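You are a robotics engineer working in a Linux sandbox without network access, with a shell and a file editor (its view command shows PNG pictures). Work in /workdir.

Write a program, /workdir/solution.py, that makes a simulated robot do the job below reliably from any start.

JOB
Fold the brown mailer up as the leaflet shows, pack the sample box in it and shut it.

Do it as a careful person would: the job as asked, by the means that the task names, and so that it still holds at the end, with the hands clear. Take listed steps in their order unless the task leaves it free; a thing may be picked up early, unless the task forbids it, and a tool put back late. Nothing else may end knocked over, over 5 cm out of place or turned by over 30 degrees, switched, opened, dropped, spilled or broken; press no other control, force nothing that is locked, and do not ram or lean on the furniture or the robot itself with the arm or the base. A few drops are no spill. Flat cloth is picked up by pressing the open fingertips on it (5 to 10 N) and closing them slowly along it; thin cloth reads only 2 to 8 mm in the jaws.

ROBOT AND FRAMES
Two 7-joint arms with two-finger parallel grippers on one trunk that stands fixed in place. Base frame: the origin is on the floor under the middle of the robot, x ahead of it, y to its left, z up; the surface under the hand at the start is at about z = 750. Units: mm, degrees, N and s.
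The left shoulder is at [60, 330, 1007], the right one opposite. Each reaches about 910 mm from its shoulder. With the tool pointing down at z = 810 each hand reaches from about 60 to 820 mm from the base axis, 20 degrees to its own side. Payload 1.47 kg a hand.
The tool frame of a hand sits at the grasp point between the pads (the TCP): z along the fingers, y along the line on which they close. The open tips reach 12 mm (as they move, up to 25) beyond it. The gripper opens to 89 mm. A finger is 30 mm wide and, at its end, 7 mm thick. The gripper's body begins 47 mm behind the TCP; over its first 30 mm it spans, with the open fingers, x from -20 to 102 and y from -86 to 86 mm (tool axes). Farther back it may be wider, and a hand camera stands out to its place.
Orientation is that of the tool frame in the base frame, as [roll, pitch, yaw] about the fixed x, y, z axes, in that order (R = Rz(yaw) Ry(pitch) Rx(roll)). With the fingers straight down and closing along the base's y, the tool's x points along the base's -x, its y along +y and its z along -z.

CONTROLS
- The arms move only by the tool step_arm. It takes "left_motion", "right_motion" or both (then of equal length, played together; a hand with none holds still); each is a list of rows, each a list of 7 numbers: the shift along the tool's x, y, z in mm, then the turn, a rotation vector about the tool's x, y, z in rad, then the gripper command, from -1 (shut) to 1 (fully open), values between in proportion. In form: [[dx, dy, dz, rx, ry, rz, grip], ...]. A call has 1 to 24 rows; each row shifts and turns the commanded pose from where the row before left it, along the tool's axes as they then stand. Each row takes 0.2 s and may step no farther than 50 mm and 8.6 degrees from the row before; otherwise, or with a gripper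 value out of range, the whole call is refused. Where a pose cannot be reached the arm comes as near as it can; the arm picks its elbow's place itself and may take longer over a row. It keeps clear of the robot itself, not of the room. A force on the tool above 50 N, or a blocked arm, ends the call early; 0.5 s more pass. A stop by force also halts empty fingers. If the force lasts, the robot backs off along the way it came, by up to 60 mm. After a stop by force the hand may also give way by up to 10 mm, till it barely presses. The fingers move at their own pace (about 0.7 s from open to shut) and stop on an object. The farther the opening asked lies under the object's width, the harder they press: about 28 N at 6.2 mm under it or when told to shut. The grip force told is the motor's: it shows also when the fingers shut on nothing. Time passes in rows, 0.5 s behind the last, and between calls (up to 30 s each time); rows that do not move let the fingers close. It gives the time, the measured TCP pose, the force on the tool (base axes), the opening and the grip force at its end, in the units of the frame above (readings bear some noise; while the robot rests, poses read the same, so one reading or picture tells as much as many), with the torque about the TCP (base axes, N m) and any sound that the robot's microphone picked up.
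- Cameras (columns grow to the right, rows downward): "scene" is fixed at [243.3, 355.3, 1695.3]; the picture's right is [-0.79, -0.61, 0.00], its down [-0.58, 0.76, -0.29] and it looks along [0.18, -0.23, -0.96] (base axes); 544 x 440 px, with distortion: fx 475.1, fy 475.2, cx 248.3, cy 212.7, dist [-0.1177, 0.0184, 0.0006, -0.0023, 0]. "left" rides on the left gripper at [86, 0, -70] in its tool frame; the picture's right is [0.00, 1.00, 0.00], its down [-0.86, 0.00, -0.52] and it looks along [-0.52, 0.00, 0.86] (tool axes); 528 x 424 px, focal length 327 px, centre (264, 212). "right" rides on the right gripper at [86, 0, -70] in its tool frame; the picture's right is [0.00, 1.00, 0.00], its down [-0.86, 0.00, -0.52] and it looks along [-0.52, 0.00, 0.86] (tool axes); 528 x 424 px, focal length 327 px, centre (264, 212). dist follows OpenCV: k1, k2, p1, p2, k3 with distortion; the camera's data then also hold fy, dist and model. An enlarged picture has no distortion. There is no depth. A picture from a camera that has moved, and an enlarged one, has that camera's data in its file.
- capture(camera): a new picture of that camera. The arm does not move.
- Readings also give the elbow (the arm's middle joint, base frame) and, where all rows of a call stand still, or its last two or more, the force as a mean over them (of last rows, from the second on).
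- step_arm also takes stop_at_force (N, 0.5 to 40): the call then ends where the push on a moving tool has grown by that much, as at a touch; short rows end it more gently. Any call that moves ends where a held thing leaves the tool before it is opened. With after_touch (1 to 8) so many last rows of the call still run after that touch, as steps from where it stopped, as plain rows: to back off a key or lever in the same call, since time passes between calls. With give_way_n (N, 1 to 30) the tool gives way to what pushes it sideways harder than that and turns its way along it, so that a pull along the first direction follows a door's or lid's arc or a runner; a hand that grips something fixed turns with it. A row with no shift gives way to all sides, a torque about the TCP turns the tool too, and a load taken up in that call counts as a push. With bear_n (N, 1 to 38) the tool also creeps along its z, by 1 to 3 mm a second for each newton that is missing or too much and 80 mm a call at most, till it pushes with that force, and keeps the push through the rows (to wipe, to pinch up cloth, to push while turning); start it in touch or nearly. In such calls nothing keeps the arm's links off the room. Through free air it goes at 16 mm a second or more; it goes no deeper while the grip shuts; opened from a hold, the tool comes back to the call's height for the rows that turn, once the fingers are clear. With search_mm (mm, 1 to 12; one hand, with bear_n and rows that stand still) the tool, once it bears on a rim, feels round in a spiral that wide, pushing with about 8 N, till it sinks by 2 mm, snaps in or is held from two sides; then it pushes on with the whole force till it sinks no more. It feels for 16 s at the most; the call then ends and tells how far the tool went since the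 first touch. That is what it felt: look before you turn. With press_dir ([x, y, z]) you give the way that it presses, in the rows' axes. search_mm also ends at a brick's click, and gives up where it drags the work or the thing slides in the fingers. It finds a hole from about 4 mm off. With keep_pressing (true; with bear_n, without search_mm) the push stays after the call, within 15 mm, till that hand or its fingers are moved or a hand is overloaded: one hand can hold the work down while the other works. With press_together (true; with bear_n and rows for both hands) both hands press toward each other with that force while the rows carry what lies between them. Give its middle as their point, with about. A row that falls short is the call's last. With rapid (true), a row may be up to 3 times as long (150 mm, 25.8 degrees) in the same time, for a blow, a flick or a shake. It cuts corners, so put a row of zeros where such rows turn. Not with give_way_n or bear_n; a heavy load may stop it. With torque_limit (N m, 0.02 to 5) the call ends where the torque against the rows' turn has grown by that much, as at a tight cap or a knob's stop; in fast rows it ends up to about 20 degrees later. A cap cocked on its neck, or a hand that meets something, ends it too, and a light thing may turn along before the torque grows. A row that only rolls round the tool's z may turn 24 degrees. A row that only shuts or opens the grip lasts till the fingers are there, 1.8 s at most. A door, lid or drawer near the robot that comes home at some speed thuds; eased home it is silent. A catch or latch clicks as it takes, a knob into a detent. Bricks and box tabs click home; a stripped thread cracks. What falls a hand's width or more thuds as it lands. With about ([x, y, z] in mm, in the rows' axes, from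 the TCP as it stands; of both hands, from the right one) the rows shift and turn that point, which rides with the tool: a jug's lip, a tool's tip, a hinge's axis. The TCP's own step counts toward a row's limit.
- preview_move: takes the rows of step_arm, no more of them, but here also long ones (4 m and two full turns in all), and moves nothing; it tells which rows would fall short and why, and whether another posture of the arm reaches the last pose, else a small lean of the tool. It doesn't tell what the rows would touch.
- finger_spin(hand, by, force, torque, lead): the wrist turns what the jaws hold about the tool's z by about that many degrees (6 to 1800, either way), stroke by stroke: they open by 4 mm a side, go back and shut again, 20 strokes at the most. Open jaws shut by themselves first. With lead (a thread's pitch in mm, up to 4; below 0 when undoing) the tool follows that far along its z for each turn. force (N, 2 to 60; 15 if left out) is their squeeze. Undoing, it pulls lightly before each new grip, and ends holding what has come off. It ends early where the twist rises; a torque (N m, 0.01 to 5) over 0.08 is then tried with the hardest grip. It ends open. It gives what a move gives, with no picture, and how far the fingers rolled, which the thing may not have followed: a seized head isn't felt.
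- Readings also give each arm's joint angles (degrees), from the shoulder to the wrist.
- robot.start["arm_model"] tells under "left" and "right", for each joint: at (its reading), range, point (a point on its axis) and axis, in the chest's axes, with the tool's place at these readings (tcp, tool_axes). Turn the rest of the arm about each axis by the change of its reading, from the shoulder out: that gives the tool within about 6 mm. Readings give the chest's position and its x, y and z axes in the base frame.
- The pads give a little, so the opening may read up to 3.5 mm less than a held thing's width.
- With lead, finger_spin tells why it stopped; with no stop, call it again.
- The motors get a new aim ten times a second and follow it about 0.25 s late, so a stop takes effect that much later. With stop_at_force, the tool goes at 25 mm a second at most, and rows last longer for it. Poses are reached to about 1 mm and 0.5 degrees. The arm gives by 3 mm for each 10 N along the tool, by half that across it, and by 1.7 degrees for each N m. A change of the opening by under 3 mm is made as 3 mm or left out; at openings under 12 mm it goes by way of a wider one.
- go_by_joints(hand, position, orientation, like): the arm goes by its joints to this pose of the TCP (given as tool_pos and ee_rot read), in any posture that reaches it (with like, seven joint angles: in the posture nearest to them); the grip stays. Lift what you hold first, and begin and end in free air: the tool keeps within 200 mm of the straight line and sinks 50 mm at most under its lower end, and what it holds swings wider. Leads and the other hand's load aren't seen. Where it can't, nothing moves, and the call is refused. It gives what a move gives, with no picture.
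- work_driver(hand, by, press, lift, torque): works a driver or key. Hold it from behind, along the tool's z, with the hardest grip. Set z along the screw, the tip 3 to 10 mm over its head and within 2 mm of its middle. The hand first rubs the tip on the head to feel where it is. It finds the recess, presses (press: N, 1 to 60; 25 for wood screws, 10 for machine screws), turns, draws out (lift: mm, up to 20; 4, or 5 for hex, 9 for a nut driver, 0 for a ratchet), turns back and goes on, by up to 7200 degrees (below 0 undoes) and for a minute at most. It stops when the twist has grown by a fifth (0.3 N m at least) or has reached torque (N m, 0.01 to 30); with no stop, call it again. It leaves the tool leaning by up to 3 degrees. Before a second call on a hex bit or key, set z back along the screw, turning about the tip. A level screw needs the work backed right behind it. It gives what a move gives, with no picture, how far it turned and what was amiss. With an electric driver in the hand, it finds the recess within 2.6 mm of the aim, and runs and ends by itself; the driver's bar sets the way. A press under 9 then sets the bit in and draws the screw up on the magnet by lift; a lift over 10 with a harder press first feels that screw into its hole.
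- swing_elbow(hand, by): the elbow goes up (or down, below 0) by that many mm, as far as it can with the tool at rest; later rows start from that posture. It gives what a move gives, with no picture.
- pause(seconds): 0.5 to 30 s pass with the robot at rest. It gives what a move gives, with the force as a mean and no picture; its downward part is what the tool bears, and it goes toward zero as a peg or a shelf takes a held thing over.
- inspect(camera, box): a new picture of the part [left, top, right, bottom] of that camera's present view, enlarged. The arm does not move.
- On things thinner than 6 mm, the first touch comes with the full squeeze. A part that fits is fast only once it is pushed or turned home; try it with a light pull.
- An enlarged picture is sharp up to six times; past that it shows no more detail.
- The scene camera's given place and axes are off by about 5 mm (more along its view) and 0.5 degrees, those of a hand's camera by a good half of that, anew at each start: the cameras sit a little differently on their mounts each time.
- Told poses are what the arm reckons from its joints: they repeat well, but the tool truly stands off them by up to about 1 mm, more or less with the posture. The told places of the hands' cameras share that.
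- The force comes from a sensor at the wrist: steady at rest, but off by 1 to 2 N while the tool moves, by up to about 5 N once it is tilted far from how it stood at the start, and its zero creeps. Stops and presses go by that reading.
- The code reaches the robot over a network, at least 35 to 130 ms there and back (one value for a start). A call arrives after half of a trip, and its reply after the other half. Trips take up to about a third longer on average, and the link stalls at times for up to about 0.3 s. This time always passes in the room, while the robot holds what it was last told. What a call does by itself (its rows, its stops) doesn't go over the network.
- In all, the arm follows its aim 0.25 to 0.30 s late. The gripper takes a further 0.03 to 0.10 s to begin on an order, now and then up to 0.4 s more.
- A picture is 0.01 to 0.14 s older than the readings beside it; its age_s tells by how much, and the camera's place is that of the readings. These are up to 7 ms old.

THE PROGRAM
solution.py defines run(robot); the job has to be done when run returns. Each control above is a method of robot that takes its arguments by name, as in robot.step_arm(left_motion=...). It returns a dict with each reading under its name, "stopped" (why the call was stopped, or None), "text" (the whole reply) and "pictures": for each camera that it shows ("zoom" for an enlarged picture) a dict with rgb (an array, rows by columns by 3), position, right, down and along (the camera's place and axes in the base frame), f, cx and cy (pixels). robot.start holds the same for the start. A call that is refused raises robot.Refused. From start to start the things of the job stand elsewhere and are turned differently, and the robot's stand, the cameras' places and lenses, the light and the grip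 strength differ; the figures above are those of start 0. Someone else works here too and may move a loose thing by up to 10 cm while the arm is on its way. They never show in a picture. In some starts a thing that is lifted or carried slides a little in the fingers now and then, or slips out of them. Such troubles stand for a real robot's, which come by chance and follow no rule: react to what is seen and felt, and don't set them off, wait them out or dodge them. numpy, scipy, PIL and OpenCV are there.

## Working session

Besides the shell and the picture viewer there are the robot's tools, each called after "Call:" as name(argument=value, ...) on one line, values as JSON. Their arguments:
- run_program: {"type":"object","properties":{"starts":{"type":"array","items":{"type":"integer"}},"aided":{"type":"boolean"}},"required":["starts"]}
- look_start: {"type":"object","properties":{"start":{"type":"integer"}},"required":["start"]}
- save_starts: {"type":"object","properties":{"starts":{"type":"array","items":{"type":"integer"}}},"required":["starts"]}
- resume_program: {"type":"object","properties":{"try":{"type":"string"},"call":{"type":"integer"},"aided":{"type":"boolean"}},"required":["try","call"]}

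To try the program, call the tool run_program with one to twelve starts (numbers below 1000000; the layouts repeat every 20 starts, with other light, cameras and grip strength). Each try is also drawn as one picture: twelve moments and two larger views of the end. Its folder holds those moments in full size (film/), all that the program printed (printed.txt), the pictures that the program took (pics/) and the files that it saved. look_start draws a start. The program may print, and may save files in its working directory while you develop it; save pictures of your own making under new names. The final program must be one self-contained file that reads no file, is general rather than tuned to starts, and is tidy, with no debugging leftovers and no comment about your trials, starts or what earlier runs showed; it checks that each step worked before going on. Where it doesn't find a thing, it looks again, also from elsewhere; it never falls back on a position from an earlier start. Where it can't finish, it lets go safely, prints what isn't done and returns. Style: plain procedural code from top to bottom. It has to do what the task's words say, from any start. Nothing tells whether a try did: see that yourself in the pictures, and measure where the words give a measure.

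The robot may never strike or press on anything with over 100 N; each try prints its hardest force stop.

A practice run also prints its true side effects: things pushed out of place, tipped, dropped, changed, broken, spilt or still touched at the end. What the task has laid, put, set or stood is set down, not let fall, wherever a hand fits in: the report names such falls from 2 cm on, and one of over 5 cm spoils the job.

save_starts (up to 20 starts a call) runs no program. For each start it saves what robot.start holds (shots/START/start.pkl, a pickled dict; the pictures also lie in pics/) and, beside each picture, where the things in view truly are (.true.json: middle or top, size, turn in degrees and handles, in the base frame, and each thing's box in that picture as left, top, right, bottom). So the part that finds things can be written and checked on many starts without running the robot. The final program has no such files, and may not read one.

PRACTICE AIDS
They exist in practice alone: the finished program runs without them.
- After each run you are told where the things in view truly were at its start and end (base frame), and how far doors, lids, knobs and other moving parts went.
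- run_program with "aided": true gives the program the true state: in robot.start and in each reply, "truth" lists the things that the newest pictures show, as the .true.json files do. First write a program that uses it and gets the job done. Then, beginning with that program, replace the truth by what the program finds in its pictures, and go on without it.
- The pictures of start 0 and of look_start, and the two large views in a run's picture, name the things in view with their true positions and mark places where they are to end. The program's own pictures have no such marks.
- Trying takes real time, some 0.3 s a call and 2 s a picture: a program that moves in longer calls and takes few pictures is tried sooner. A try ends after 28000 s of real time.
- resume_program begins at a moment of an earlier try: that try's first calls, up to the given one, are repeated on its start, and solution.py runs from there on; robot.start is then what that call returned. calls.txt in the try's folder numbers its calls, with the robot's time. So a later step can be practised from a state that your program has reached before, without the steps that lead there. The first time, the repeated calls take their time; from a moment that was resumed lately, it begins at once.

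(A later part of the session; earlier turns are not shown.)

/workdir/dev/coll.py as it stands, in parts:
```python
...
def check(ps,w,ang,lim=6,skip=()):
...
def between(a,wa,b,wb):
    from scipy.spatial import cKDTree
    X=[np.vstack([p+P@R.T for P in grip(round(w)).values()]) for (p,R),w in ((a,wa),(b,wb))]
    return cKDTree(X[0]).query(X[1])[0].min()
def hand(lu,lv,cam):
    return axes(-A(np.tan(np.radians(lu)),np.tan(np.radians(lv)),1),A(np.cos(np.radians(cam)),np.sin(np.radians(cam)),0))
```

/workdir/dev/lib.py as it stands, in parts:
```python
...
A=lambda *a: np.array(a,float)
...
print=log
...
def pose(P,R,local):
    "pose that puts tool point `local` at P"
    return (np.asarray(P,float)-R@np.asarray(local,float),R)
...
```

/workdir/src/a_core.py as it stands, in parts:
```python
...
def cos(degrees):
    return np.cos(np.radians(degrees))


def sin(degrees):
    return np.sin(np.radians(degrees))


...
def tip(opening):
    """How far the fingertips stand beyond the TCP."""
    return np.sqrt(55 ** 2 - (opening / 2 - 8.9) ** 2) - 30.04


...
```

```bash
cd /workdir
cat > dev/t1.py <<'E'
import sys; sys.path.insert(0,'/workdir/dev')
from coll import *
c=lambda a:np.cos(np.radians(a)); s=lambda a:np.sin(np.radians(a))
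def against(P,n,R,w=0):
    l=R.T@n; return pose(P,R,A(-15*np.sign(l[0]),-(w/2+7)*np.sign(l[1]),tip(w)))
def bw(a,r,v,lu,lv):
    n=A(s(a),0,-c(a)); return against(A(56.5,v,1.4)+r*A(c(a),0,s(a))+1.4*n,n,hand(lu,lv,180))
if __name__=='__main__':
  h1=pose(A(-15,45,2.8),hand(-15,30,180),A(15,7,tip(0))); h2=pose(A(0,180,2.8),hand(0,15,180),A(0,7,tip(0)))
  for k in ((5,186,-68,0,-50),(20,182,-66,0,-52),(45,178,-62,0,-55),(70,180,-58,5,-55),(90,180,-55,15,-50),(105,160,-45,25,-38),(120,110,-35,25,-22),(132,44,-30,24,-10),(140,44,-30,15,0)):
    p=bw(*k); print(k,check(p,0,{'F':84,'B':k[0]}),'| hands %.0f'%between(p,0,h1 if k[0]<=90 else h2,0))
  for a in (20,70,90,100): print(a,check(h1,0,{'F':84,'B':a},lim=12))
E
python dev/t1.py
```

```text
(5, 186, -68, 0, -50) pad+/T:-1 pad-/T:-1 back+/T:2 | hands 231
(20, 182, -66, 0, -52) pad+/T:-1 pad-/T:-1 back+/T:-1 back-/T:6 | hands 223
(45, 178, -62, 0, -55) pad+/T:-1 back+/T:-1 pad-/T:-1 | hands 209
(70, 180, -58, 5, -55) pad+/T:-1 pad-/T:-1 back+/T:1 | hands 168
(90, 180, -55, 15, -50) pad+/T:-0 pad-/T:-0 | hands 132
(105, 160, -45, 25, -38) pad-/Lid:-0 pad-/T:1 pad+/T:1 pad+/Lid:2 | hands 184
(120, 110, -35, 25, -22) pad-/Lid:0 pad+/Lid:1 | hands 159
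(132, 44, -30, 24, -10) pad-/B:-0 pad+/B:1 | hands 133
(140, 44, -30, 15, 0) pad+/B:-0 pad-/B:-0 | hands 116
20 pad+/base:-0 pad-/base:3 back+/base:6
70 pad+/base:-0 pad-/base:3 back+/base:6
90 pad+/base:-0 pad-/base:3 back+/base:6
100 pad+/base:-0 bbox/Lid:2 bbox/lG:3 pad-/base:3 back+/base:6
```

```bash
cd /workdir; ls; cat src/a_core.py
```

```text
__pycache__
dev
pics
runs
shots
solution.py
src
start0
tab.py
import re

import cv2
import numpy as np
from scipy.spatial.transform import Rotation

HAND = {1: "left", -1: "right"}
CARD = 2.8
robot = None
last = {}      # the newest readings
aim = {}       # side -> commanded (position, rotation, opening)
holding = {}   # side -> (force at rest, force to press with), while that hand holds the mailer down
mailer = {"origin": np.array([0.0, 0.0, 750.0]), "yaw": 0.0}


class Trouble(Exception):
    """A step that did not work."""


# ---------------------------------------------------------------- geometry

def vec(*values):
    return np.array(values, float)


def unit(v):
    return v / np.linalg.norm(v)


def cos(degrees):
    return np.cos(np.radians(degrees))


def sin(degrees):
    return np.sin(np.radians(degrees))


def turn(axis, degrees):
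    return Rotation.from_euler(axis, degrees, degrees=True).as_matrix()


def wrap(degrees):
    return (degrees + 180) % 360 - 180


def tip(opening):
    """How far the fingertips stand beyond the TCP."""
    return np.sqrt(55 ** 2 - (opening / 2 - 8.9) ** 2) - 30.04


def leaning(forward, left, camera=180):
    """A tool that points down, its body leaning by these angles, its camera at this bearing."""
    z = -unit(vec(sin(forward) / cos(forward), sin(left) / cos(left), 1))
    x = vec(cos(camera), sin(camera), 0)
    x = unit(x - z * (x @ z))
    return np.column_stack([x, np.cross(z, x), z])


def placed(point, rotation, opening, x=0.0, y=0.0):
    """The waypoint that brings the spot (x, y) of the fingertips' plane to a point of the base frame."""
    return point - rotation @ vec(x, y, tip(opening)), rotation, opening


def on_mailer(point, rotation, opening, x=0.0, y=0.0):
    """As placed, with point and rotation in the mailer's frame."""
    frame = turn("z", mailer["yaw"])
    return placed(mailer["origin"] + frame @ np.asarray(point, float), frame @ rotation, opening, x, y)


def in_mailer(point):
    return turn("z", mailer["yaw"]).T @ (point - mailer["origin"])


# ---------------------------------------------------------------- moving

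def noted(reply):
    if "left_tool_pos" in reply:
        last.clear()
        last.update(reply)
    return reply


def measured(side):
    hand = HAND[side]
    return vec(*last[hand + "_tool_pos"]), Rotation.from_euler("xyz", last[hand + "_ee_rot"], degrees=True).as_matrix()


def fingertip(side, x=0.0, y=0.0):
    position, rotation = measured(side)
    return position + rotation @ vec(x, y, tip(aim[side][2]))


def force(side):
    return vec(*last.get(HAND[side] + "_mean force", last[HAND[side] + "_wrist_force"]))


def width(side):
    return last[HAND[side] + "_width"]


def resync(side):
    aim[side] = (*measured(side), aim[side][2])


def wait(seconds):
    for _ in range(int(np.ceil(seconds / 30))):
        noted(robot.pause(seconds=min(seconds, 30)))


def split(start, waypoints, mm, degrees):
    """Poses, one for each row, that lead through the waypoints."""
    poses = []
    for end in waypoints:
        swing = Rotation.from_matrix(start[1].T @ end[1]).as_rotvec()
        count = int(np.ceil(max(np.linalg.norm(end[0] - start[0]) / mm, np.degrees(np.linalg.norm(swing)) / degrees, 1) - 1e-6))
        for part in np.arange(1, count + 1) / count:
            poses.append((start[0] + part * (end[0] - start[0]),
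                          start[1] @ Rotation.from_rotvec(part * swing).as_matrix(),
                          start[2] + part * (end[2] - start[2])))
        start = end
    return poses


def rows(start, poses):
    result = []
    for pose in poses:
        shift = start[1].T @ (pose[0] - start[0])
        swing = Rotation.from_matrix(start[1].T @ pose[1]).as_rotvec()
        result.append([float(value) for value in (*shift, *swing, np.clip(pose[2] / 44.35 - 1, -1, 1))])
        start = pose
    return result


def go(side, *waypoints, mm=30, degrees=8, rest=0, **options):
    """Move one hand through the waypoints. Tells whether it stopped at the force that the options ask for."""
    poses = split(aim[side], waypoints, mm, degrees)
    poses += poses[-1:] * rest
    while poses:
        reply = noted(robot.step_arm(**{HAND[side] + "_motion": rows(aim[side], poses[:24])}, **options))
        stopped = reply["stopped"]
        if not stopped and "out of reach" not in reply["text"]:
            aim[side] = poses[:24][-1]
            poses = poses[24:]
            continue
        row = re.search(r"row (\d+)", stopped or reply["text"])
        done = min(int(row.group(1)), len(poses)) if row else 1
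        aim[side] = (*measured(side), poses[done - 1][2])
        trace("stop", stopped or [l for l in reply["text"].split("\n") if "out of reach" in l])
        if not stopped:
            raise Trouble(f"the {HAND[side]} hand cannot reach its pose")
        if "as much as was asked" not in stopped and "left the tool" not in stopped:
            raise Trouble(f"the {HAND[side]} hand ran into something")
        if -side in holding:    # any stop makes the other hand give way
            press(-side)
        if "as much as was asked" in stopped:
            return True
        poses = split(aim[side], poses[done:done + 1], mm, degrees) + poses[done + 1:]
    return False


def shifted(side, shift, opening=None):
    position, rotation, now = aim[side]
    return position + np.asarray(shift, float), rotation, now if opening is None else opening


def set_opening(side, opening):
    go(side, shifted(side, (0, 0, 0), opening), rest=3)


def travel(side, waypoint, like=None):
    """Go by the joints through free air."""
    position, rotation, opening = waypoint
    angles = Rotation.from_matrix(rotation).as_euler("xyz", degrees=True)
    posture = {"like": like} if like else {}
    noted(robot.go_by_joints(hand=HAND[side], position=position.tolist(), orientation=angles.tolist(), **posture))
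    aim[side] = position, rotation, aim[side][2]
    if opening != aim[side][2]:
        set_opening(side, opening)


def touch_down(side, depth=10):
    """Lower the hand till it feels the surface."""
    if not go(side, shifted(side, (0, 0, -depth)), mm=0.5, stop_at_force=3):
        raise Trouble(f"the {HAND[side]} hand finds no surface under it")


def press(side):
    """Bring a holding hand to its force."""
    at_rest, wanted = holding[side]
    for _ in range(8):
        felt = force(side) - at_rest
        step = (felt - vec(0, 0, wanted)) / vec(2.2, 2.2, 3.6)
        if np.abs(step).max() < 1.1:
            return
        trace("press", felt)
        touching = felt[2] > 1.5
        go(side, shifted(side, step if touching else (0, 0, step[2])), mm=2 if touching else 0.8, rest=2)
    raise Trouble(f"the {HAND[side]} hand cannot hold the mailer down")


def hold(side, u, v, forward, outward, newtons=22):
    """Hold the mailer down with shut fingers."""
    rotation = leaning(forward, side * outward)
    spot = lambda z: on_mailer((u, v, z), rotation, 0, 15 * np.sign(-forward), 7 * side)
    go(side, spot(110))
    go(side, spot(25), mm=20)
    go(side, spot(6), mm=8, rest=2)
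    holding[side] = force(side), newtons
    press(side)


def let_go(side):
    holding.pop(side, None)
    go(side, shifted(side, (0, 0, 12)), mm=4)
    go(side, shifted(side, (0, 0, 100)))
```

```bash
cd /workdir; cat src/c_fold.py; cat dev/aid.py; cat dev/mk; cat dev/l; cat dev/coll.py; cat dev/t1.py
```

```text
# ---------------------------------------------------------------- folding

def ready(side, opening=0):
    """Stand clear, beside and above the mailer."""
    like = [-60 * side, -15, 15 * side, 100, 5 * side, 80, 130 * side]
    travel(side, placed(vec(380, 280 * side, 1010), leaning(0, 0), opening), like)


def edge_pose(flap, lead, lift, out, height, lean):
    """Both fingers' narrow sides at a flap's edge, one of them `lead` ahead of the other and `lift` above it."""
    outward = vec(cos(flap["bearing"]), sin(flap["bearing"]), 0)
    along = np.cross(vec(0, 0, 1), outward)
    span = flap["opening"] + 7
    across = unit(along * np.sqrt(span ** 2 - lead ** 2 - lift ** 2) - outward * lead + vec(0, 0, lift))
    z = -outward * sin(lean) - vec(0, 0, cos(lean))
    z = unit(z - across * (z @ across))
    x = np.cross(across, z)
    x *= np.sign(x @ vec(cos(flap["camera"]), sin(flap["camera"]), 0))
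    point = outward * (flap["hinge"] + out) + along * flap["aside"] + vec(0, 0, flap["table"] + height)
    return on_mailer(point, np.column_stack([x, np.cross(z, x), z]), flap["opening"], -15 * np.sign(x @ outward))


def on_arc(flap, angle, radius, lean, below=0.0):
    """The fingers' tips on a flap's outer face, this far from its crease, when it stands at this angle."""
    out = radius * cos(angle) + CARD / 2 * sin(angle) - below * sin(lean)
    height = radius * sin(angle) + CARD / 2 * (1 - cos(angle)) - below * cos(lean)
    return edge_pose(flap, 0, 0, out, height, lean)


def get_under(side, flap, holder):
    """Get the fingers under a flat flap: one lifts its edge by friction, the other takes it over from lower down."""
    edge, bite = flap["length"], flap["bite"]
    outward = vec(cos(flap["bearing"]), sin(flap["bearing"]), 0)
    flap["table"] = 0.0
    go(side, edge_pose(flap, 3, -1, edge + 9, 110, -2))
    go(side, edge_pose(flap, 3, -1, edge + 9, 25, -2), edge_pose(flap, 3, -1, edge + 9, 4, -2), mm=15, rest=2)
    touch_down(side)
    hold(-side, *holder)
    x = -15 * np.sign(aim[side][1][:, 0] @ turn("z", mailer["yaw"]) @ outward)
    flap["table"] = in_mailer(fingertip(side, x))[2] - 0.7
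    at_rest = force(side)
    go(side, edge_pose(flap, 3, -1, edge + 1.5 - bite, 0.5, -2), mm=2, rest=2)
    found = in_mailer(fingertip(side, x)) @ outward - 1.2 - flap["hinge"] - edge
    trace("push", flap["table"], found, force(side) - at_rest)
    go(side, edge_pose(flap, 3, 7, edge + 1 - bite, 4.5, -2),
       edge_pose(flap, -2.5, 7, edge + 1 - bite, 4.5, -2),
       edge_pose(flap, -2.5, 0, edge + 1 - bite, 1, -2),
       edge_pose(flap, 0, 0, edge - bite, 1, -2), mm=2, degrees=3, rest=2)
    trace("under", force(side) - at_rest)


def fold_front_wall():
    flap = dict(bearing=180, hinge=56.5, length=53.2, aside=50, opening=60, camera=180, bite=6.5)
    get_under(-1, flap, (18, 68, 0, 38))
    go(-1, *[on_arc(flap, angle, radius, -2, 6) for angle, radius in ((15, 47), (25, 46), (35, 46), (50, 47), (70, 49))], mm=6, rest=2)
    trace("70")
    go(-1, *[on_arc(flap, angle, 44, 0) for angle in range(90, 141, 10)], on_arc(flap, 147, 44, 0), mm=8, rest=2)
    for k in range(4):
        trace("over")
        wait(30)
    go(-1, *[on_arc(flap, angle, 44, 0) for angle in range(140, 89, -10)], on_arc(flap, 70, 53, 0, 8), mm=8)
    go(-1, shifted(-1, (-10, 0, 0)), shifted(-1, (-10, 0, 100)))
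    let_go(1)
    trace("front")


def fold_back_wall():
    flap = dict(bearing=0, hinge=56.5, length=210.2, aside=-20, opening=50, camera=180, bite=4.5)
    get_under(-1, flap, (0, 180, 0, 15))
    for angle, radius, lean in ((6, 206, 0), (12, 206, 5), (20, 206, 10), (30, 206, 15), (45, 205, 20), (60, 205, 20), (75, 204, 20)):
        go(-1, on_arc(flap, angle, radius, lean, 8), mm=10, rest=2)
        trace(angle)
    for angle, radius, lean in ((90, 185, 20), (105, 150, 20), (120, 120, 20), (130, 80, 20), (135, 44, 20), (147, 44, 15)):
        go(-1, on_arc(flap, angle, radius, lean), mm=12, rest=2)
        trace(angle)
    wait(60)
    trace("held")
    for angle, radius, lean in ((130, 44, 20), (125, 80, 20), (115, 120, 20), (100, 150, 20), (85, 185, 20), (70, 195, 20)):
        go(-1, on_arc(flap, angle, radius, lean), mm=12, rest=2)
        trace(angle)
    go(-1, shifted(-1, (0, 0, 70)))
    trace("back")


def push_forward(distance):
    """Push the mailer away from the robot by its front edge."""
    spot = lambda u, z: on_mailer((u, -10, z), leaning(0, 0), 88, -15)
    go(-1, spot(-120, 120))
    go(-1, spot(-120, 20), mm=20)
    go(-1, spot(-120, 1.2), mm=8, rest=2)
    go(-1, spot(-109.7 + distance, 1.2), mm=10, rest=2)
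    go(-1, spot(-120 + distance, 3), spot(-120 + distance, 100), mm=15)
import builtins
np.set_printoptions(precision=1,suppress=True,linewidth=200)
TRUTH={}
SHORT={'front wall':'F','back wall':'B','lid':'Lid','tuck flap':'T'}
for s_,c_ in (('left','l'),('right','r')):
    for n_,k_ in (('outer wall','O'),('wall top','W'),('inner wall','I'),('front ear','FE'),('back ear','BE'),('lid wing','G')): SHORT[s_+' '+n_]=c_+k_
FRESH=[]
_noted=noted
def noted(reply):
    if reply.get('truth'):
        FRESH[:]=[t['name'].replace('brown mailer ','') for t in reply['truth']]
        for t in reply['truth']: TRUTH[t['name'].replace('brown mailer ','')]=t
    for l in reply.get('text','').split('\n'):
        if 'sound' in l or 'click' in l or 'heard' in l: log('   ~',l[:150])
    return _noted(reply)
def log(*a):
    with open('log.txt','a') as f: builtins.print(*[round(float(x),1) if isinstance(x,(float,np.floating)) else x for x in a],file=f)
SHOW=set()
def trace(*a):
    if a[0]=='stop':
        if 'as much as was asked' not in str(a[1]): log('  !',str(a[1])[:170])
        return
    t=TRUTH.get('brown mailer'); s=''
    if t:
        d=in_mailer(vec(*t['centre']))
        s=f"d{d[0]:.0f},{d[1]:.0f},{d[2]-1:.0f},{wrap(t['yaw']+90-mailer['yaw']):.0f}{' tilt%d'%t['tilt'] if t['tilt'] else ''}|"+' '.join(f"{v}={TRUTH[k]['now']:.0f}" for k,v in SHORT.items() if k in FRESH and abs(TRUTH[k]['now'])>=1 and (not SHOW or v in SHOW))
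    f=' '.join(HAND[h][0].upper()+','.join('%.1f'%x for x in force(h)) for h in (1,-1) if np.linalg.norm(force(h))>.8)
    log(*a,s+'|'+f)
def true_pose():
    t=TRUTH['brown mailer']; mailer['origin']=vec(*t['centre'][:2],750); mailer['yaw']=wrap(t['yaw']+90)
def snap(cam): return noted(robot.capture(camera=cam))['pictures'][cam]
def begin(r):
    global robot
    robot=r; noted(r.start)
    if 'left_tool_pos' not in r.start: wait(.5)
    for s in (1,-1): aim[s]=(*measured(s), 0 if width(s)<2 else width(s))
#!/bin/bash
# usage: dev/mk < body-of-run   (builds a dev solution.py)
cd /workdir; { cat src/a_core.py src/b_*.py src/c_*.py src/d_*.py 2>/dev/null; cat dev/aid.py; echo "def run(r):"; echo "    begin(r)"; echo "    try:"; sed 's/^/        /'; echo "    except Trouble as e: log('TROUBLE',e); trace('end')"; } > solution.py; python -m py_compile solution.py
#!/bin/bash
cd /workdir; d=$(ls -d runs/* | tail -1); echo $d; tail -5 $d/printed.txt | cut -c1-200; grep -v "stopped: stopped in row.*as much as was asked" $d/log.txt | cut -c1-${1:-200}
import sys; sys.path.insert(0,'/workdir/dev')
from lib import *
import builtins; print=builtins.print
def mir(p): return [(u,-v) for u,v in p][::-1]
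def sym(p): return p+mir(p)
PAN={'base':(None,None,sym([(-56.5,98),(56.5,98)])),
 'F':('base',('u',-56.5,1),sym([(-109.7,95.5),(-56.5,95.5)])),
 'B':('base',('u',56.5,-1),sym([(56.5,95.5),(110,95.5)])),
 'Lid':('B',('u',110,-1),sym([(110,88),(219.5,88)])),
 'T':('Lid',('u',219.5,-1),sym([(219.5,82.8),(245,82.8),(260,76),(266.7,60)]))}
ear=[(3.3,94.5),(3.3,143.7),(7.3,147.7),(35.5,147.7),(49.5,123),(51,94.5)]
for s,c in ((1,'l'),(-1,'r')):
    f=(lambda p:p) if s>0 else mir
    PAN[c+'FE']=('F',('v',94.5*s,s),f([(-56.5-a,v) for a,v in ear]))
    PAN[c+'BE']=('B',('v',94.5*s,s),f([(56.5+a,v) for a,v in ear]))
    PAN[c+'O']=('base',('v',98*s,s),f([(-58.2,98),(-58.2,151.5),(58.2,151.5),(58.2,98)]))
    PAN[c+'W']=(c+'O',('v',151.5*s,s),f([(-54.2,151.5),(-54.2,158),(54.2,158),(54.2,151.5)]))
    PAN[c+'I']=(c+'W',('v',158*s,s),f([(-54,158),(-51,209.7),(-40,212.7),(40,212.7),(51,209.7),(54,158)]))
    PAN[c+'G']=('Lid',('v',87*s,s),f([(112.5,87),(114,93),(124,109),(137,120),(159,131.3),(198,131.3),(213,87)]))
def frames(ang):
    F={}
    for k,(par,h,poly) in PAN.items():
        if par is None: F[k]=(A(0,0,0),np.eye(3)); continue
        t,R=F[par]; a=ang.get(k,0)*h[2]
        r=Ry(a) if h[0]=='u' else Rx(a); c=A(h[1],0,1.4) if h[0]=='u' else A(0,h[1],1.4)
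        F[k]=(t+R@(c-r@c),R@r)
    return F
def boxpts(x,y,z,s=3):
    g=[np.linspace(a,b,max(2,int(abs(b-a)/s)+1)) for a,b in (x,y,z)]
    P=np.stack(np.meshgrid(*g,indexing='ij'),-1); m=np.ones(P.shape[:3],bool); m[1:-1,1:-1,1:-1]=False
    return P[m]
def bar(a,b,r,hx):
    out=[]
    for t in np.linspace(0,1,12):
        c=a+(b-a)*t
        for th in np.linspace(0,2*np.pi,12,endpoint=False):
            for x in np.linspace(-hx,hx,7): out.append((x,c[0]+r*np.cos(th),c[1]+r*np.sin(th)))
    return np.array(out)
import functools
@functools.lru_cache(None)
def grip(w):
    t=tip(w); h=w/2; G={}
    for s,n in ((1,'+'),(-1,'-')):
        m=A(1,s,1)
        G['pad'+n]=boxpts((-15,15),(h,h+7),(t-40,t),1.5)*m
        G['back'+n]=boxpts((-7.5,7.5),(h+7,h+13.5),(t-40,t-9))*m
        G['link'+n]=np.vstack([bar(A(h+11,t-46),A(h+26,t-61),7.5,8),bar(A(h+11,t-46),A(20,-76),5.5,15)])*m
        k=A(h+26,t-61); d=unit(k-A(35,-91)); e=k+A(d[1],-d[0])*18-d*10
        G['knuck'+n]=np.vstack([bar(k,e,7,7),bar(e,A(35,-91),6,7)])*m
    b=boxpts((-1,1),(-52,52),(-155,-47),4); b=np.vstack([boxpts((-25,25),(-52,52),(-155,-47),4)])
    b[:,0]=b[:,0]/25*(24.5+(-47-b[:,2])/108*12.5)+2.5*(155+b[:,2])/108
    b[:,0]*=np.where(abs(b[:,1])>35,1-(abs(b[:,1])-35)/17*.35,1); G['body']=b
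    G['bbox']=boxpts((-58,-30),(-22,22),(-120,-85),4)
    G['cam']=np.vstack([boxpts((-14,14),(-13,13),(-22,0))@Ry(-31).T+A(86,0,-73),np.linspace(A(36,0,-120),A(80,0,-90),20)])
    G['wrist']=np.array([(42*np.cos(a),42*np.sin(a),z) for a in np.linspace(0,6.28,40) for z in np.arange(-290,-155,5)])
    return G
def pdist(Q,poly):
    poly=np.array(poly,float); a=poly; b=np.roll(poly,-1,0); d=b-a
    q=Q[:,None,:2]-a; t=np.clip((q*d).sum(-1)/(d*d).sum(-1),0,1); e=np.linalg.norm(q-t[...,None]*d,axis=-1).min(1)
    cr=d[:,0]*q[...,1]-d[:,1]*q[...,0]; e[(cr>=0).all(1)|(cr<=0).all(1)]=0
    return np.where(e>0,np.hypot(e,np.maximum(abs(Q[:,2]-1.4)-1.4,0)),abs(Q[:,2]-1.4)-1.4)
def check(ps,w,ang,lim=6,skip=()):
    "ps=(p,R) in mailer frame"
    F=frames(ang); out=[]
    for g,P in grip(round(w)).items():
        X=ps[0]+P@ps[1].T
        if X[:,2].min()<lim and g[:3]not in('pad','bac'): out.append((X[:,2].min(),g,'table'))
        for k,(t,R) in F.items():
            if k in skip: continue
            Q=(X-t)@R; Q=Q[abs(Q[:,2]-1.4)<lim+1.4]
            if len(Q):
                d=pdist(Q,PAN[k][2]).min()
                if d<lim: out.append((d,g,k))
    return ' '.join(f'{g}/{k}:{d:.0f}' for d,g,k in sorted(out))
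def between(a,wa,b,wb):
    from scipy.spatial import cKDTree
    X=[np.vstack([p+P@R.T for P in grip(round(w)).values()]) for (p,R),w in ((a,wa),(b,wb))]
    return cKDTree(X[0]).query(X[1])[0].min()
def hand(lu,lv,cam):
    return axes(-A(np.tan(np.radians(lu)),np.tan(np.radians(lv)),1),A(np.cos(np.radians(cam)),np.sin(np.radians(cam)),0))
import sys; sys.path.insert(0,'/workdir/dev')
from coll import *
c=lambda a:np.cos(np.radians(a)); s=lambda a:np.sin(np.radians(a))
def against(P,n,R,w=0):
    l=R.T@n; return pose(P,R,A(-15*np.sign(l[0]),-(w/2+7)*np.sign(l[1]),tip(w)))
def bw(a,r,v,lu,lv):
    n=A(s(a),0,-c(a)); return against(A(56.5,v,1.4)+r*A(c(a),0,s(a))+1.4*n,n,hand(lu,lv,180))
if __name__=='__main__':
  h1=pose(A(-15,45,2.8),hand(-15,30,180),A(15,7,tip(0))); h2=pose(A(0,180,2.8),hand(0,15,180),A(0,7,tip(0)))
  for k in ((5,186,-68,0,-50),(20,182,-66,0,-52),(45,178,-62,0,-55),(70,180,-58,5,-55),(90,180,-55,15,-50),(105,160,-45,25,-38),(120,110,-35,25,-22),(132,44,-30,24,-10),(140,44,-30,15,0)):
    p=bw(*k); print(k,check(p,0,{'F':84,'B':k[0]}),'| hands %.0f'%between(p,0,h1 if k[0]<=90 else h2,0))
  for a in (20,70,90,100): print(a,check(h1,0,{'F':84,'B':a},lim=12))
```

View /workdir/shots/9/pics/000_scene.png

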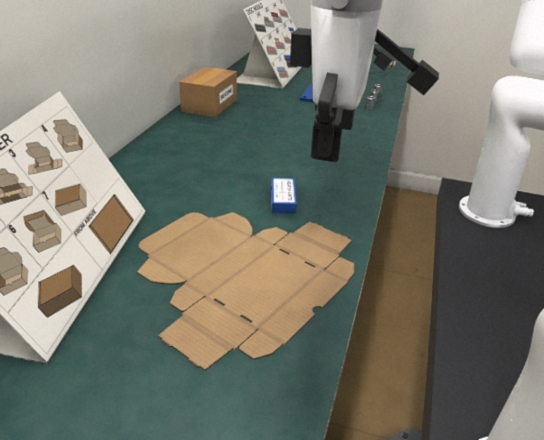

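```bash
cd /workdir; cat dev/lib.py dev/view.py; tail -25 solution.py; ls runs; ls runs/027*; tail -5 runs/027*/calls.txt
```

```text
import numpy as np, cv2, time, pickle
from scipy.spatial.transform import Rotation as Rot, Slerp
np.set_printoptions(precision=1,suppress=True,linewidth=200)
A=lambda *a: np.array(a,float)
def unit(v): v=np.asarray(v,float); return v/np.linalg.norm(v)
def Rz(a): return Rot.from_euler('z',a,degrees=True).as_matrix()
def Ry(a): return Rot.from_euler('y',a,degrees=True).as_matrix()
def Rx(a): return Rot.from_euler('x',a,degrees=True).as_matrix()
def axes(z,x):
    z=unit(z); x=np.asarray(x,float); x=unit(x-z*(x@z)); return np.column_stack([x,np.cross(z,x),z])
DOWN=axes([0,0,-1],[-1,0,0])
class S: pass
S.strict=True; S.cmd={}; S.grip={}; S.truth={}
def meas(h,r=None):
    r=r or S.last
    return np.array(r[h+'_tool_pos'],float), Rot.from_euler('xyz',r[h+'_ee_rot'],degrees=True).as_matrix()
def note(r):
    if 'left_tool_pos' in r: S.last=r
    for t in r.get('truth') or []: S.truth[t['name'].replace('brown mailer ','')]=t
    S.fresh=[t['name'].replace('brown mailer ','') for t in r.get('truth') or []]
    return r
def init(robot):
    S.robot=robot; note(robot.start)
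    if 'left_tool_pos' not in robot.start: note(robot.pause(seconds=0.5))
    for h in ('left','right'):
        S.cmd[h]=meas(h); S.grip[h]=float(np.clip(S.last[h+'_width']/44.35-1,-1,1))
        if S.last[h+'_gripper_force']>5: S.grip[h]=-1.
def G(w): return float(np.clip(w/44.35-1,-1,1))
def interp(a,b,n):
    w=Rot.from_matrix(a[1].T@b[1]).as_rotvec()
    return [(a[0]+(b[0]-a[0])*k/n, a[1]@Rot.from_rotvec(w*k/n).as_matrix()) for k in range(1,n+1)]
def nsteps(a,b,mm,deg):
    return max(1,int(np.ceil(np.linalg.norm(b[0]-a[0])/mm-1e-6)),int(np.ceil(np.degrees(Rot.from_matrix(a[1].T@b[1]).magnitude())/deg-1e-6)))
def rows_of(cur,path,g):
    out=[]
    for p,R in path:
        out.append([*(cur[1].T@(p-cur[0])),*Rot.from_matrix(cur[1].T@R).as_rotvec(),g]); cur=(p,R)
    return [[float(x) for x in r] for r in out]
def move(left=None,right=None,gl=None,gr=None,mm=40,deg=8,hold=0,**kw):
    """left/right: pose (p,R) or list of poses (equal length if both)"""
    W={h:([w] if isinstance(w,tuple) else list(w)) for h,w in (('left',left),('right',right)) if w is not None}
    if gl is not None: S.grip['left']=G(gl); W.setdefault('left',None)
    if gr is not None: S.grip['right']=G(gr); W.setdefault('right',None)
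    n=max([len(w) for w in W.values() if w]+[1])
    for h in W:
        W[h]=W[h] or [S.cmd[h]]
        W[h]=W[h]+[W[h][-1]]*(n-len(W[h]))
    P={h:[] for h in W}; cur={h:S.cmd[h] for h in W}
    for k in range(n):
        m=max(nsteps(cur[h],W[h][k],mm,deg) for h in W)
        for h in W: P[h]+=interp(cur[h],W[h][k],m); cur[h]=W[h][k]
    for h in W: P[h]+=[P[h][-1]]*hold
    N=len(next(iter(P.values())))
    for i in range(0,N,24):
        args={h+'_motion':rows_of(S.cmd[h],P[h][i:i+24],S.grip[h]) for h in W}
        r=note(S.robot.step_arm(**args,**kw))
        for h in W: S.cmd[h]=P[h][i:i+24][-1]
        odd=[l for l in r['text'].split('\n') if not l.startswith(('time_s','left_','right_','chest','left joints allow','right joints allow','stopped','stops so far'))]
        short=any('short' in l or 'reach' in l for l in odd)
        if odd: print('   !',' | '.join(odd)[:300])
        if r['stopped'] or short or 'bear_n' in kw or 'give_way_n' in kw:
            for h in W: S.cmd[h]=meas(h)
        if r['stopped']:
            print('   stopped:',r['stopped']); break
        if short:
            if S.strict: raise RuntimeError('short')
            break
    return r
def snap(cam): return note(S.robot.capture(camera=cam))['pictures'][cam]
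def zoom(cam,box): return note(S.robot.inspect(camera=cam,box=[int(b) for b in box]))['pictures']['zoom']
def mframe():
    t=S.truth['brown mailer']; S.M=Rz(t['yaw']+90); return A(*t['centre'][:2],750), S.M
def project(pic,P):
    d=np.atleast_2d(P)-pic['position']; x=d@pic['right']/(d@pic['along']); y=d@pic['down']/(d@pic['along'])
    if pic.get('dist') is not None:
        k1,k2,p1,p2,k3=pic['dist']; r2=x*x+y*y; s=1+k1*r2+k2*r2*r2+k3*r2**3
        x,y=x*s+2*p1*x*y+p2*(r2+2*x*x), y*s+p1*(r2+2*y*y)+2*p2*x*y
    return np.column_stack([pic['cx']+pic['f']*x,pic['cy']+pic.get('fy',pic['f'])*y])
def zoom_at(cam,pic,P,half):
    c=project(pic,P)[0]; h,w=pic['rgb'].shape[:2]
    c=np.clip(c,[half,half*.8],[w-half,h-half*.8])
    return zoom(cam,[c[0]-half,c[1]-half*.8,c[0]+half,c[1]+half*.8])
import builtins
def log(*a):
    with open('log.txt','a') as f: builtins.print(*a,file=f)
print=log
def tip(w): return 12+np.sqrt(55**2-(w/2-8.9)**2)-42.04
def joints(h,p,R,like=None):
    kw={'like':like} if like is not None else {}
    r=note(S.robot.go_by_joints(hand=h,position=[float(x) for x in p],orientation=[float(x) for x in Rot.from_matrix(R).as_euler('xyz',degrees=True)],**kw))
    S.cmd[h]=(np.array(p),R); return r
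SHORT={'front wall':'F','back wall':'B','lid':'Lid','tuck flap':'T'}
for s_,c_ in (('left','l'),('right','r')):
    for n_,k_ in (('outer wall','O'),('wall top','W'),('inner wall','I'),('front ear','FE'),('back ear','BE'),('lid wing','G')): SHORT[s_+' '+n_]=c_+k_
def status(tag='',pic=None):
    if pic: snap(pic)
    r=S.last; t=S.truth['brown mailer']
    a=' '.join(f"{v}={S.truth[k]['now']:.0f}" for k,v in SHORT.items() if k in S.fresh and abs(S.truth[k]['now'])>=1)
    f=' '.join(h[0].upper()+','.join('%.1f'%x for x in S.M.T@np.array(r.get(h+'_mean force',r[h+'_wrist_force']))) for h in ('left','right'))
    log(f"{tag} c{t['centre'][0]:.0f},{t['centre'][1]:.0f},{t['centre'][2]-751:.0f} y{t['yaw']+90:.0f}{' tilt%d'%t['tilt'] if t['tilt'] else ''}|{a}|{f}")
def pose(P,R,local):
    "pose that puts tool point `local` at P"
    return (np.asarray(P,float)-R@np.asarray(local,float),R)
def force(h): return np.array(S.last.get(h+'_mean force',S.last[h+'_wrist_force']))
def shift(h,d,**k): return move(**{h:(S.cmd[h][0]+np.asarray(d,float),S.cmd[h][1])},**k)
def press(hs,F,side=(0,0,0),n=3):
    "passive press: hands are just above the card"
    hs=[hs] if isinstance(hs,str) else hs
    for it in range(n+4):
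        d={}
        for h in hs:
            f=force(h) if it else np.zeros(3); e=A(0,0,F)+side-f
            d[h]=-e/A(2.2,2.2,3.6)*(1 if f[2]>1.5 else A(0,0,1))
        if it and all(np.linalg.norm(x)<.6 for x in d.values()): break
        move(**{h:(S.cmd[h][0]+d[h],S.cmd[h][1]) for h in hs},mm=.8 if it<1 or min(force(h)[2] for h in hs)<1.5 else 2,hold=2)
import sys; sys.path.insert(0,'/workdir/dev')
from lib import *
import json,glob
def load(path):
    d={k:(np.array(v) if isinstance(v,list) else v) for k,v in json.load(open(path[:-4]+'.json')).items()}
    d['rgb']=cv2.imread(path)[:,:,::-1].copy(); return d
def rect(pic,O,M,ur,vr,z,s):
    u,v=np.meshgrid(np.arange(ur[1],ur[0],-1/s),np.arange(vr[1],vr[0],-1/s),indexing='ij')
    P=O+np.stack([u,v,0*u+z],-1).reshape(-1,3)@M.T
    q=project(pic,P).reshape(*u.shape,2).astype(np.float32)-0.5
    h,w=pic['rgb'].shape[:2]
    ok=(q[...,0]>0)&(q[...,0]<w-1)&(q[...,1]>0)&(q[...,1]<h-1)
    return cv2.remap(pic['rgb'],q[...,0],q[...,1],cv2.INTER_LINEAR),ok
def montage(paths,out,cols=3,scale=1.0,size=None):
    ims=[cv2.imread(p) for p in paths]
    size=size or (int(544*scale),int(440*scale))
    ims=[cv2.resize(i,size,interpolation=cv2.INTER_AREA if size[0]<i.shape[1] else cv2.INTER_CUBIC) for i in ims]
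    for i,p in zip(ims,paths): cv2.putText(i,p.split('/')[-1][:-4],(4,16),0,.55,(0,255,255),1,cv2.LINE_AA)
    while len(ims)%cols: ims.append(np.zeros_like(ims[0]))
    cv2.imwrite(out,np.vstack([np.hstack(ims[r:r+cols]) for r in range(0,len(ims),cols)]))
    t=TRUTH.get('brown mailer'); s=''
    if t:
        d=in_mailer(vec(*t['centre']))
        s=f"d{d[0]:.0f},{d[1]:.0f},{d[2]-1:.0f},{wrap(t['yaw']+90-mailer['yaw']):.0f}{' tilt%d'%t['tilt'] if t['tilt'] else ''}|"+' '.join(f"{v}={TRUTH[k]['now']:.0f}" for k,v in SHORT.items() if k in FRESH and abs(TRUTH[k]['now'])>=1 and (not SHOW or v in SHOW))
    f=' '.join(HAND[h][0].upper()+','.join('%.1f'%x for x in force(h)) for h in (1,-1) if np.linalg.norm(force(h))>.8)
    log(*a,s+'|'+f)
def true_pose():
    t=TRUTH['brown mailer']; mailer['origin']=vec(*t['centre'][:2],750); mailer['yaw']=wrap(t['yaw']+90)
def snap(cam): return noted(robot.capture(camera=cam))['pictures'][cam]
def begin(r):
    global robot
    robot=r; noted(r.start)
    if 'left_tool_pos' not in r.start: wait(.5)
    for s in (1,-1): aim[s]=(*measured(s), 0 if width(s)<2 else width(s))
def run(r):
    begin(r)
    try:
        true_pose()
        ready(1); ready(-1); snap('scene')
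        fold_back_wall()
        let_go(1); ready(1); ready(-1); snap('scene'); trace('end'); true_pose()
        push_forward(70); snap('scene'); trace('pushed'); true_pose()
        fold_front_wall()
        ready(1); ready(-1); snap('scene'); true_pose(); trace('end')
    except Trouble as e: log('TROUBLE',e); trace('end')
002_start3
003_start1
004_start1
005_start2
006_start9
007_start9
008_start9
009_start2
010_start9
011_start9
012_start9
013_start9
014_start9
015_start9
016_start9
017_start9
018_start9
019_start9
020_start9
021_start9
022_start9
023_start9
024_start11
025_start10
026_start10
027_start10
calls.txt
film
film.png
log.txt
pics
printed.txt
solution.py
17 39.0 s step_arm
18 40.4 s step_arm
19 42.0 s step_arm
20 43.6 s step_arm
21 45.0 s step_arm
```

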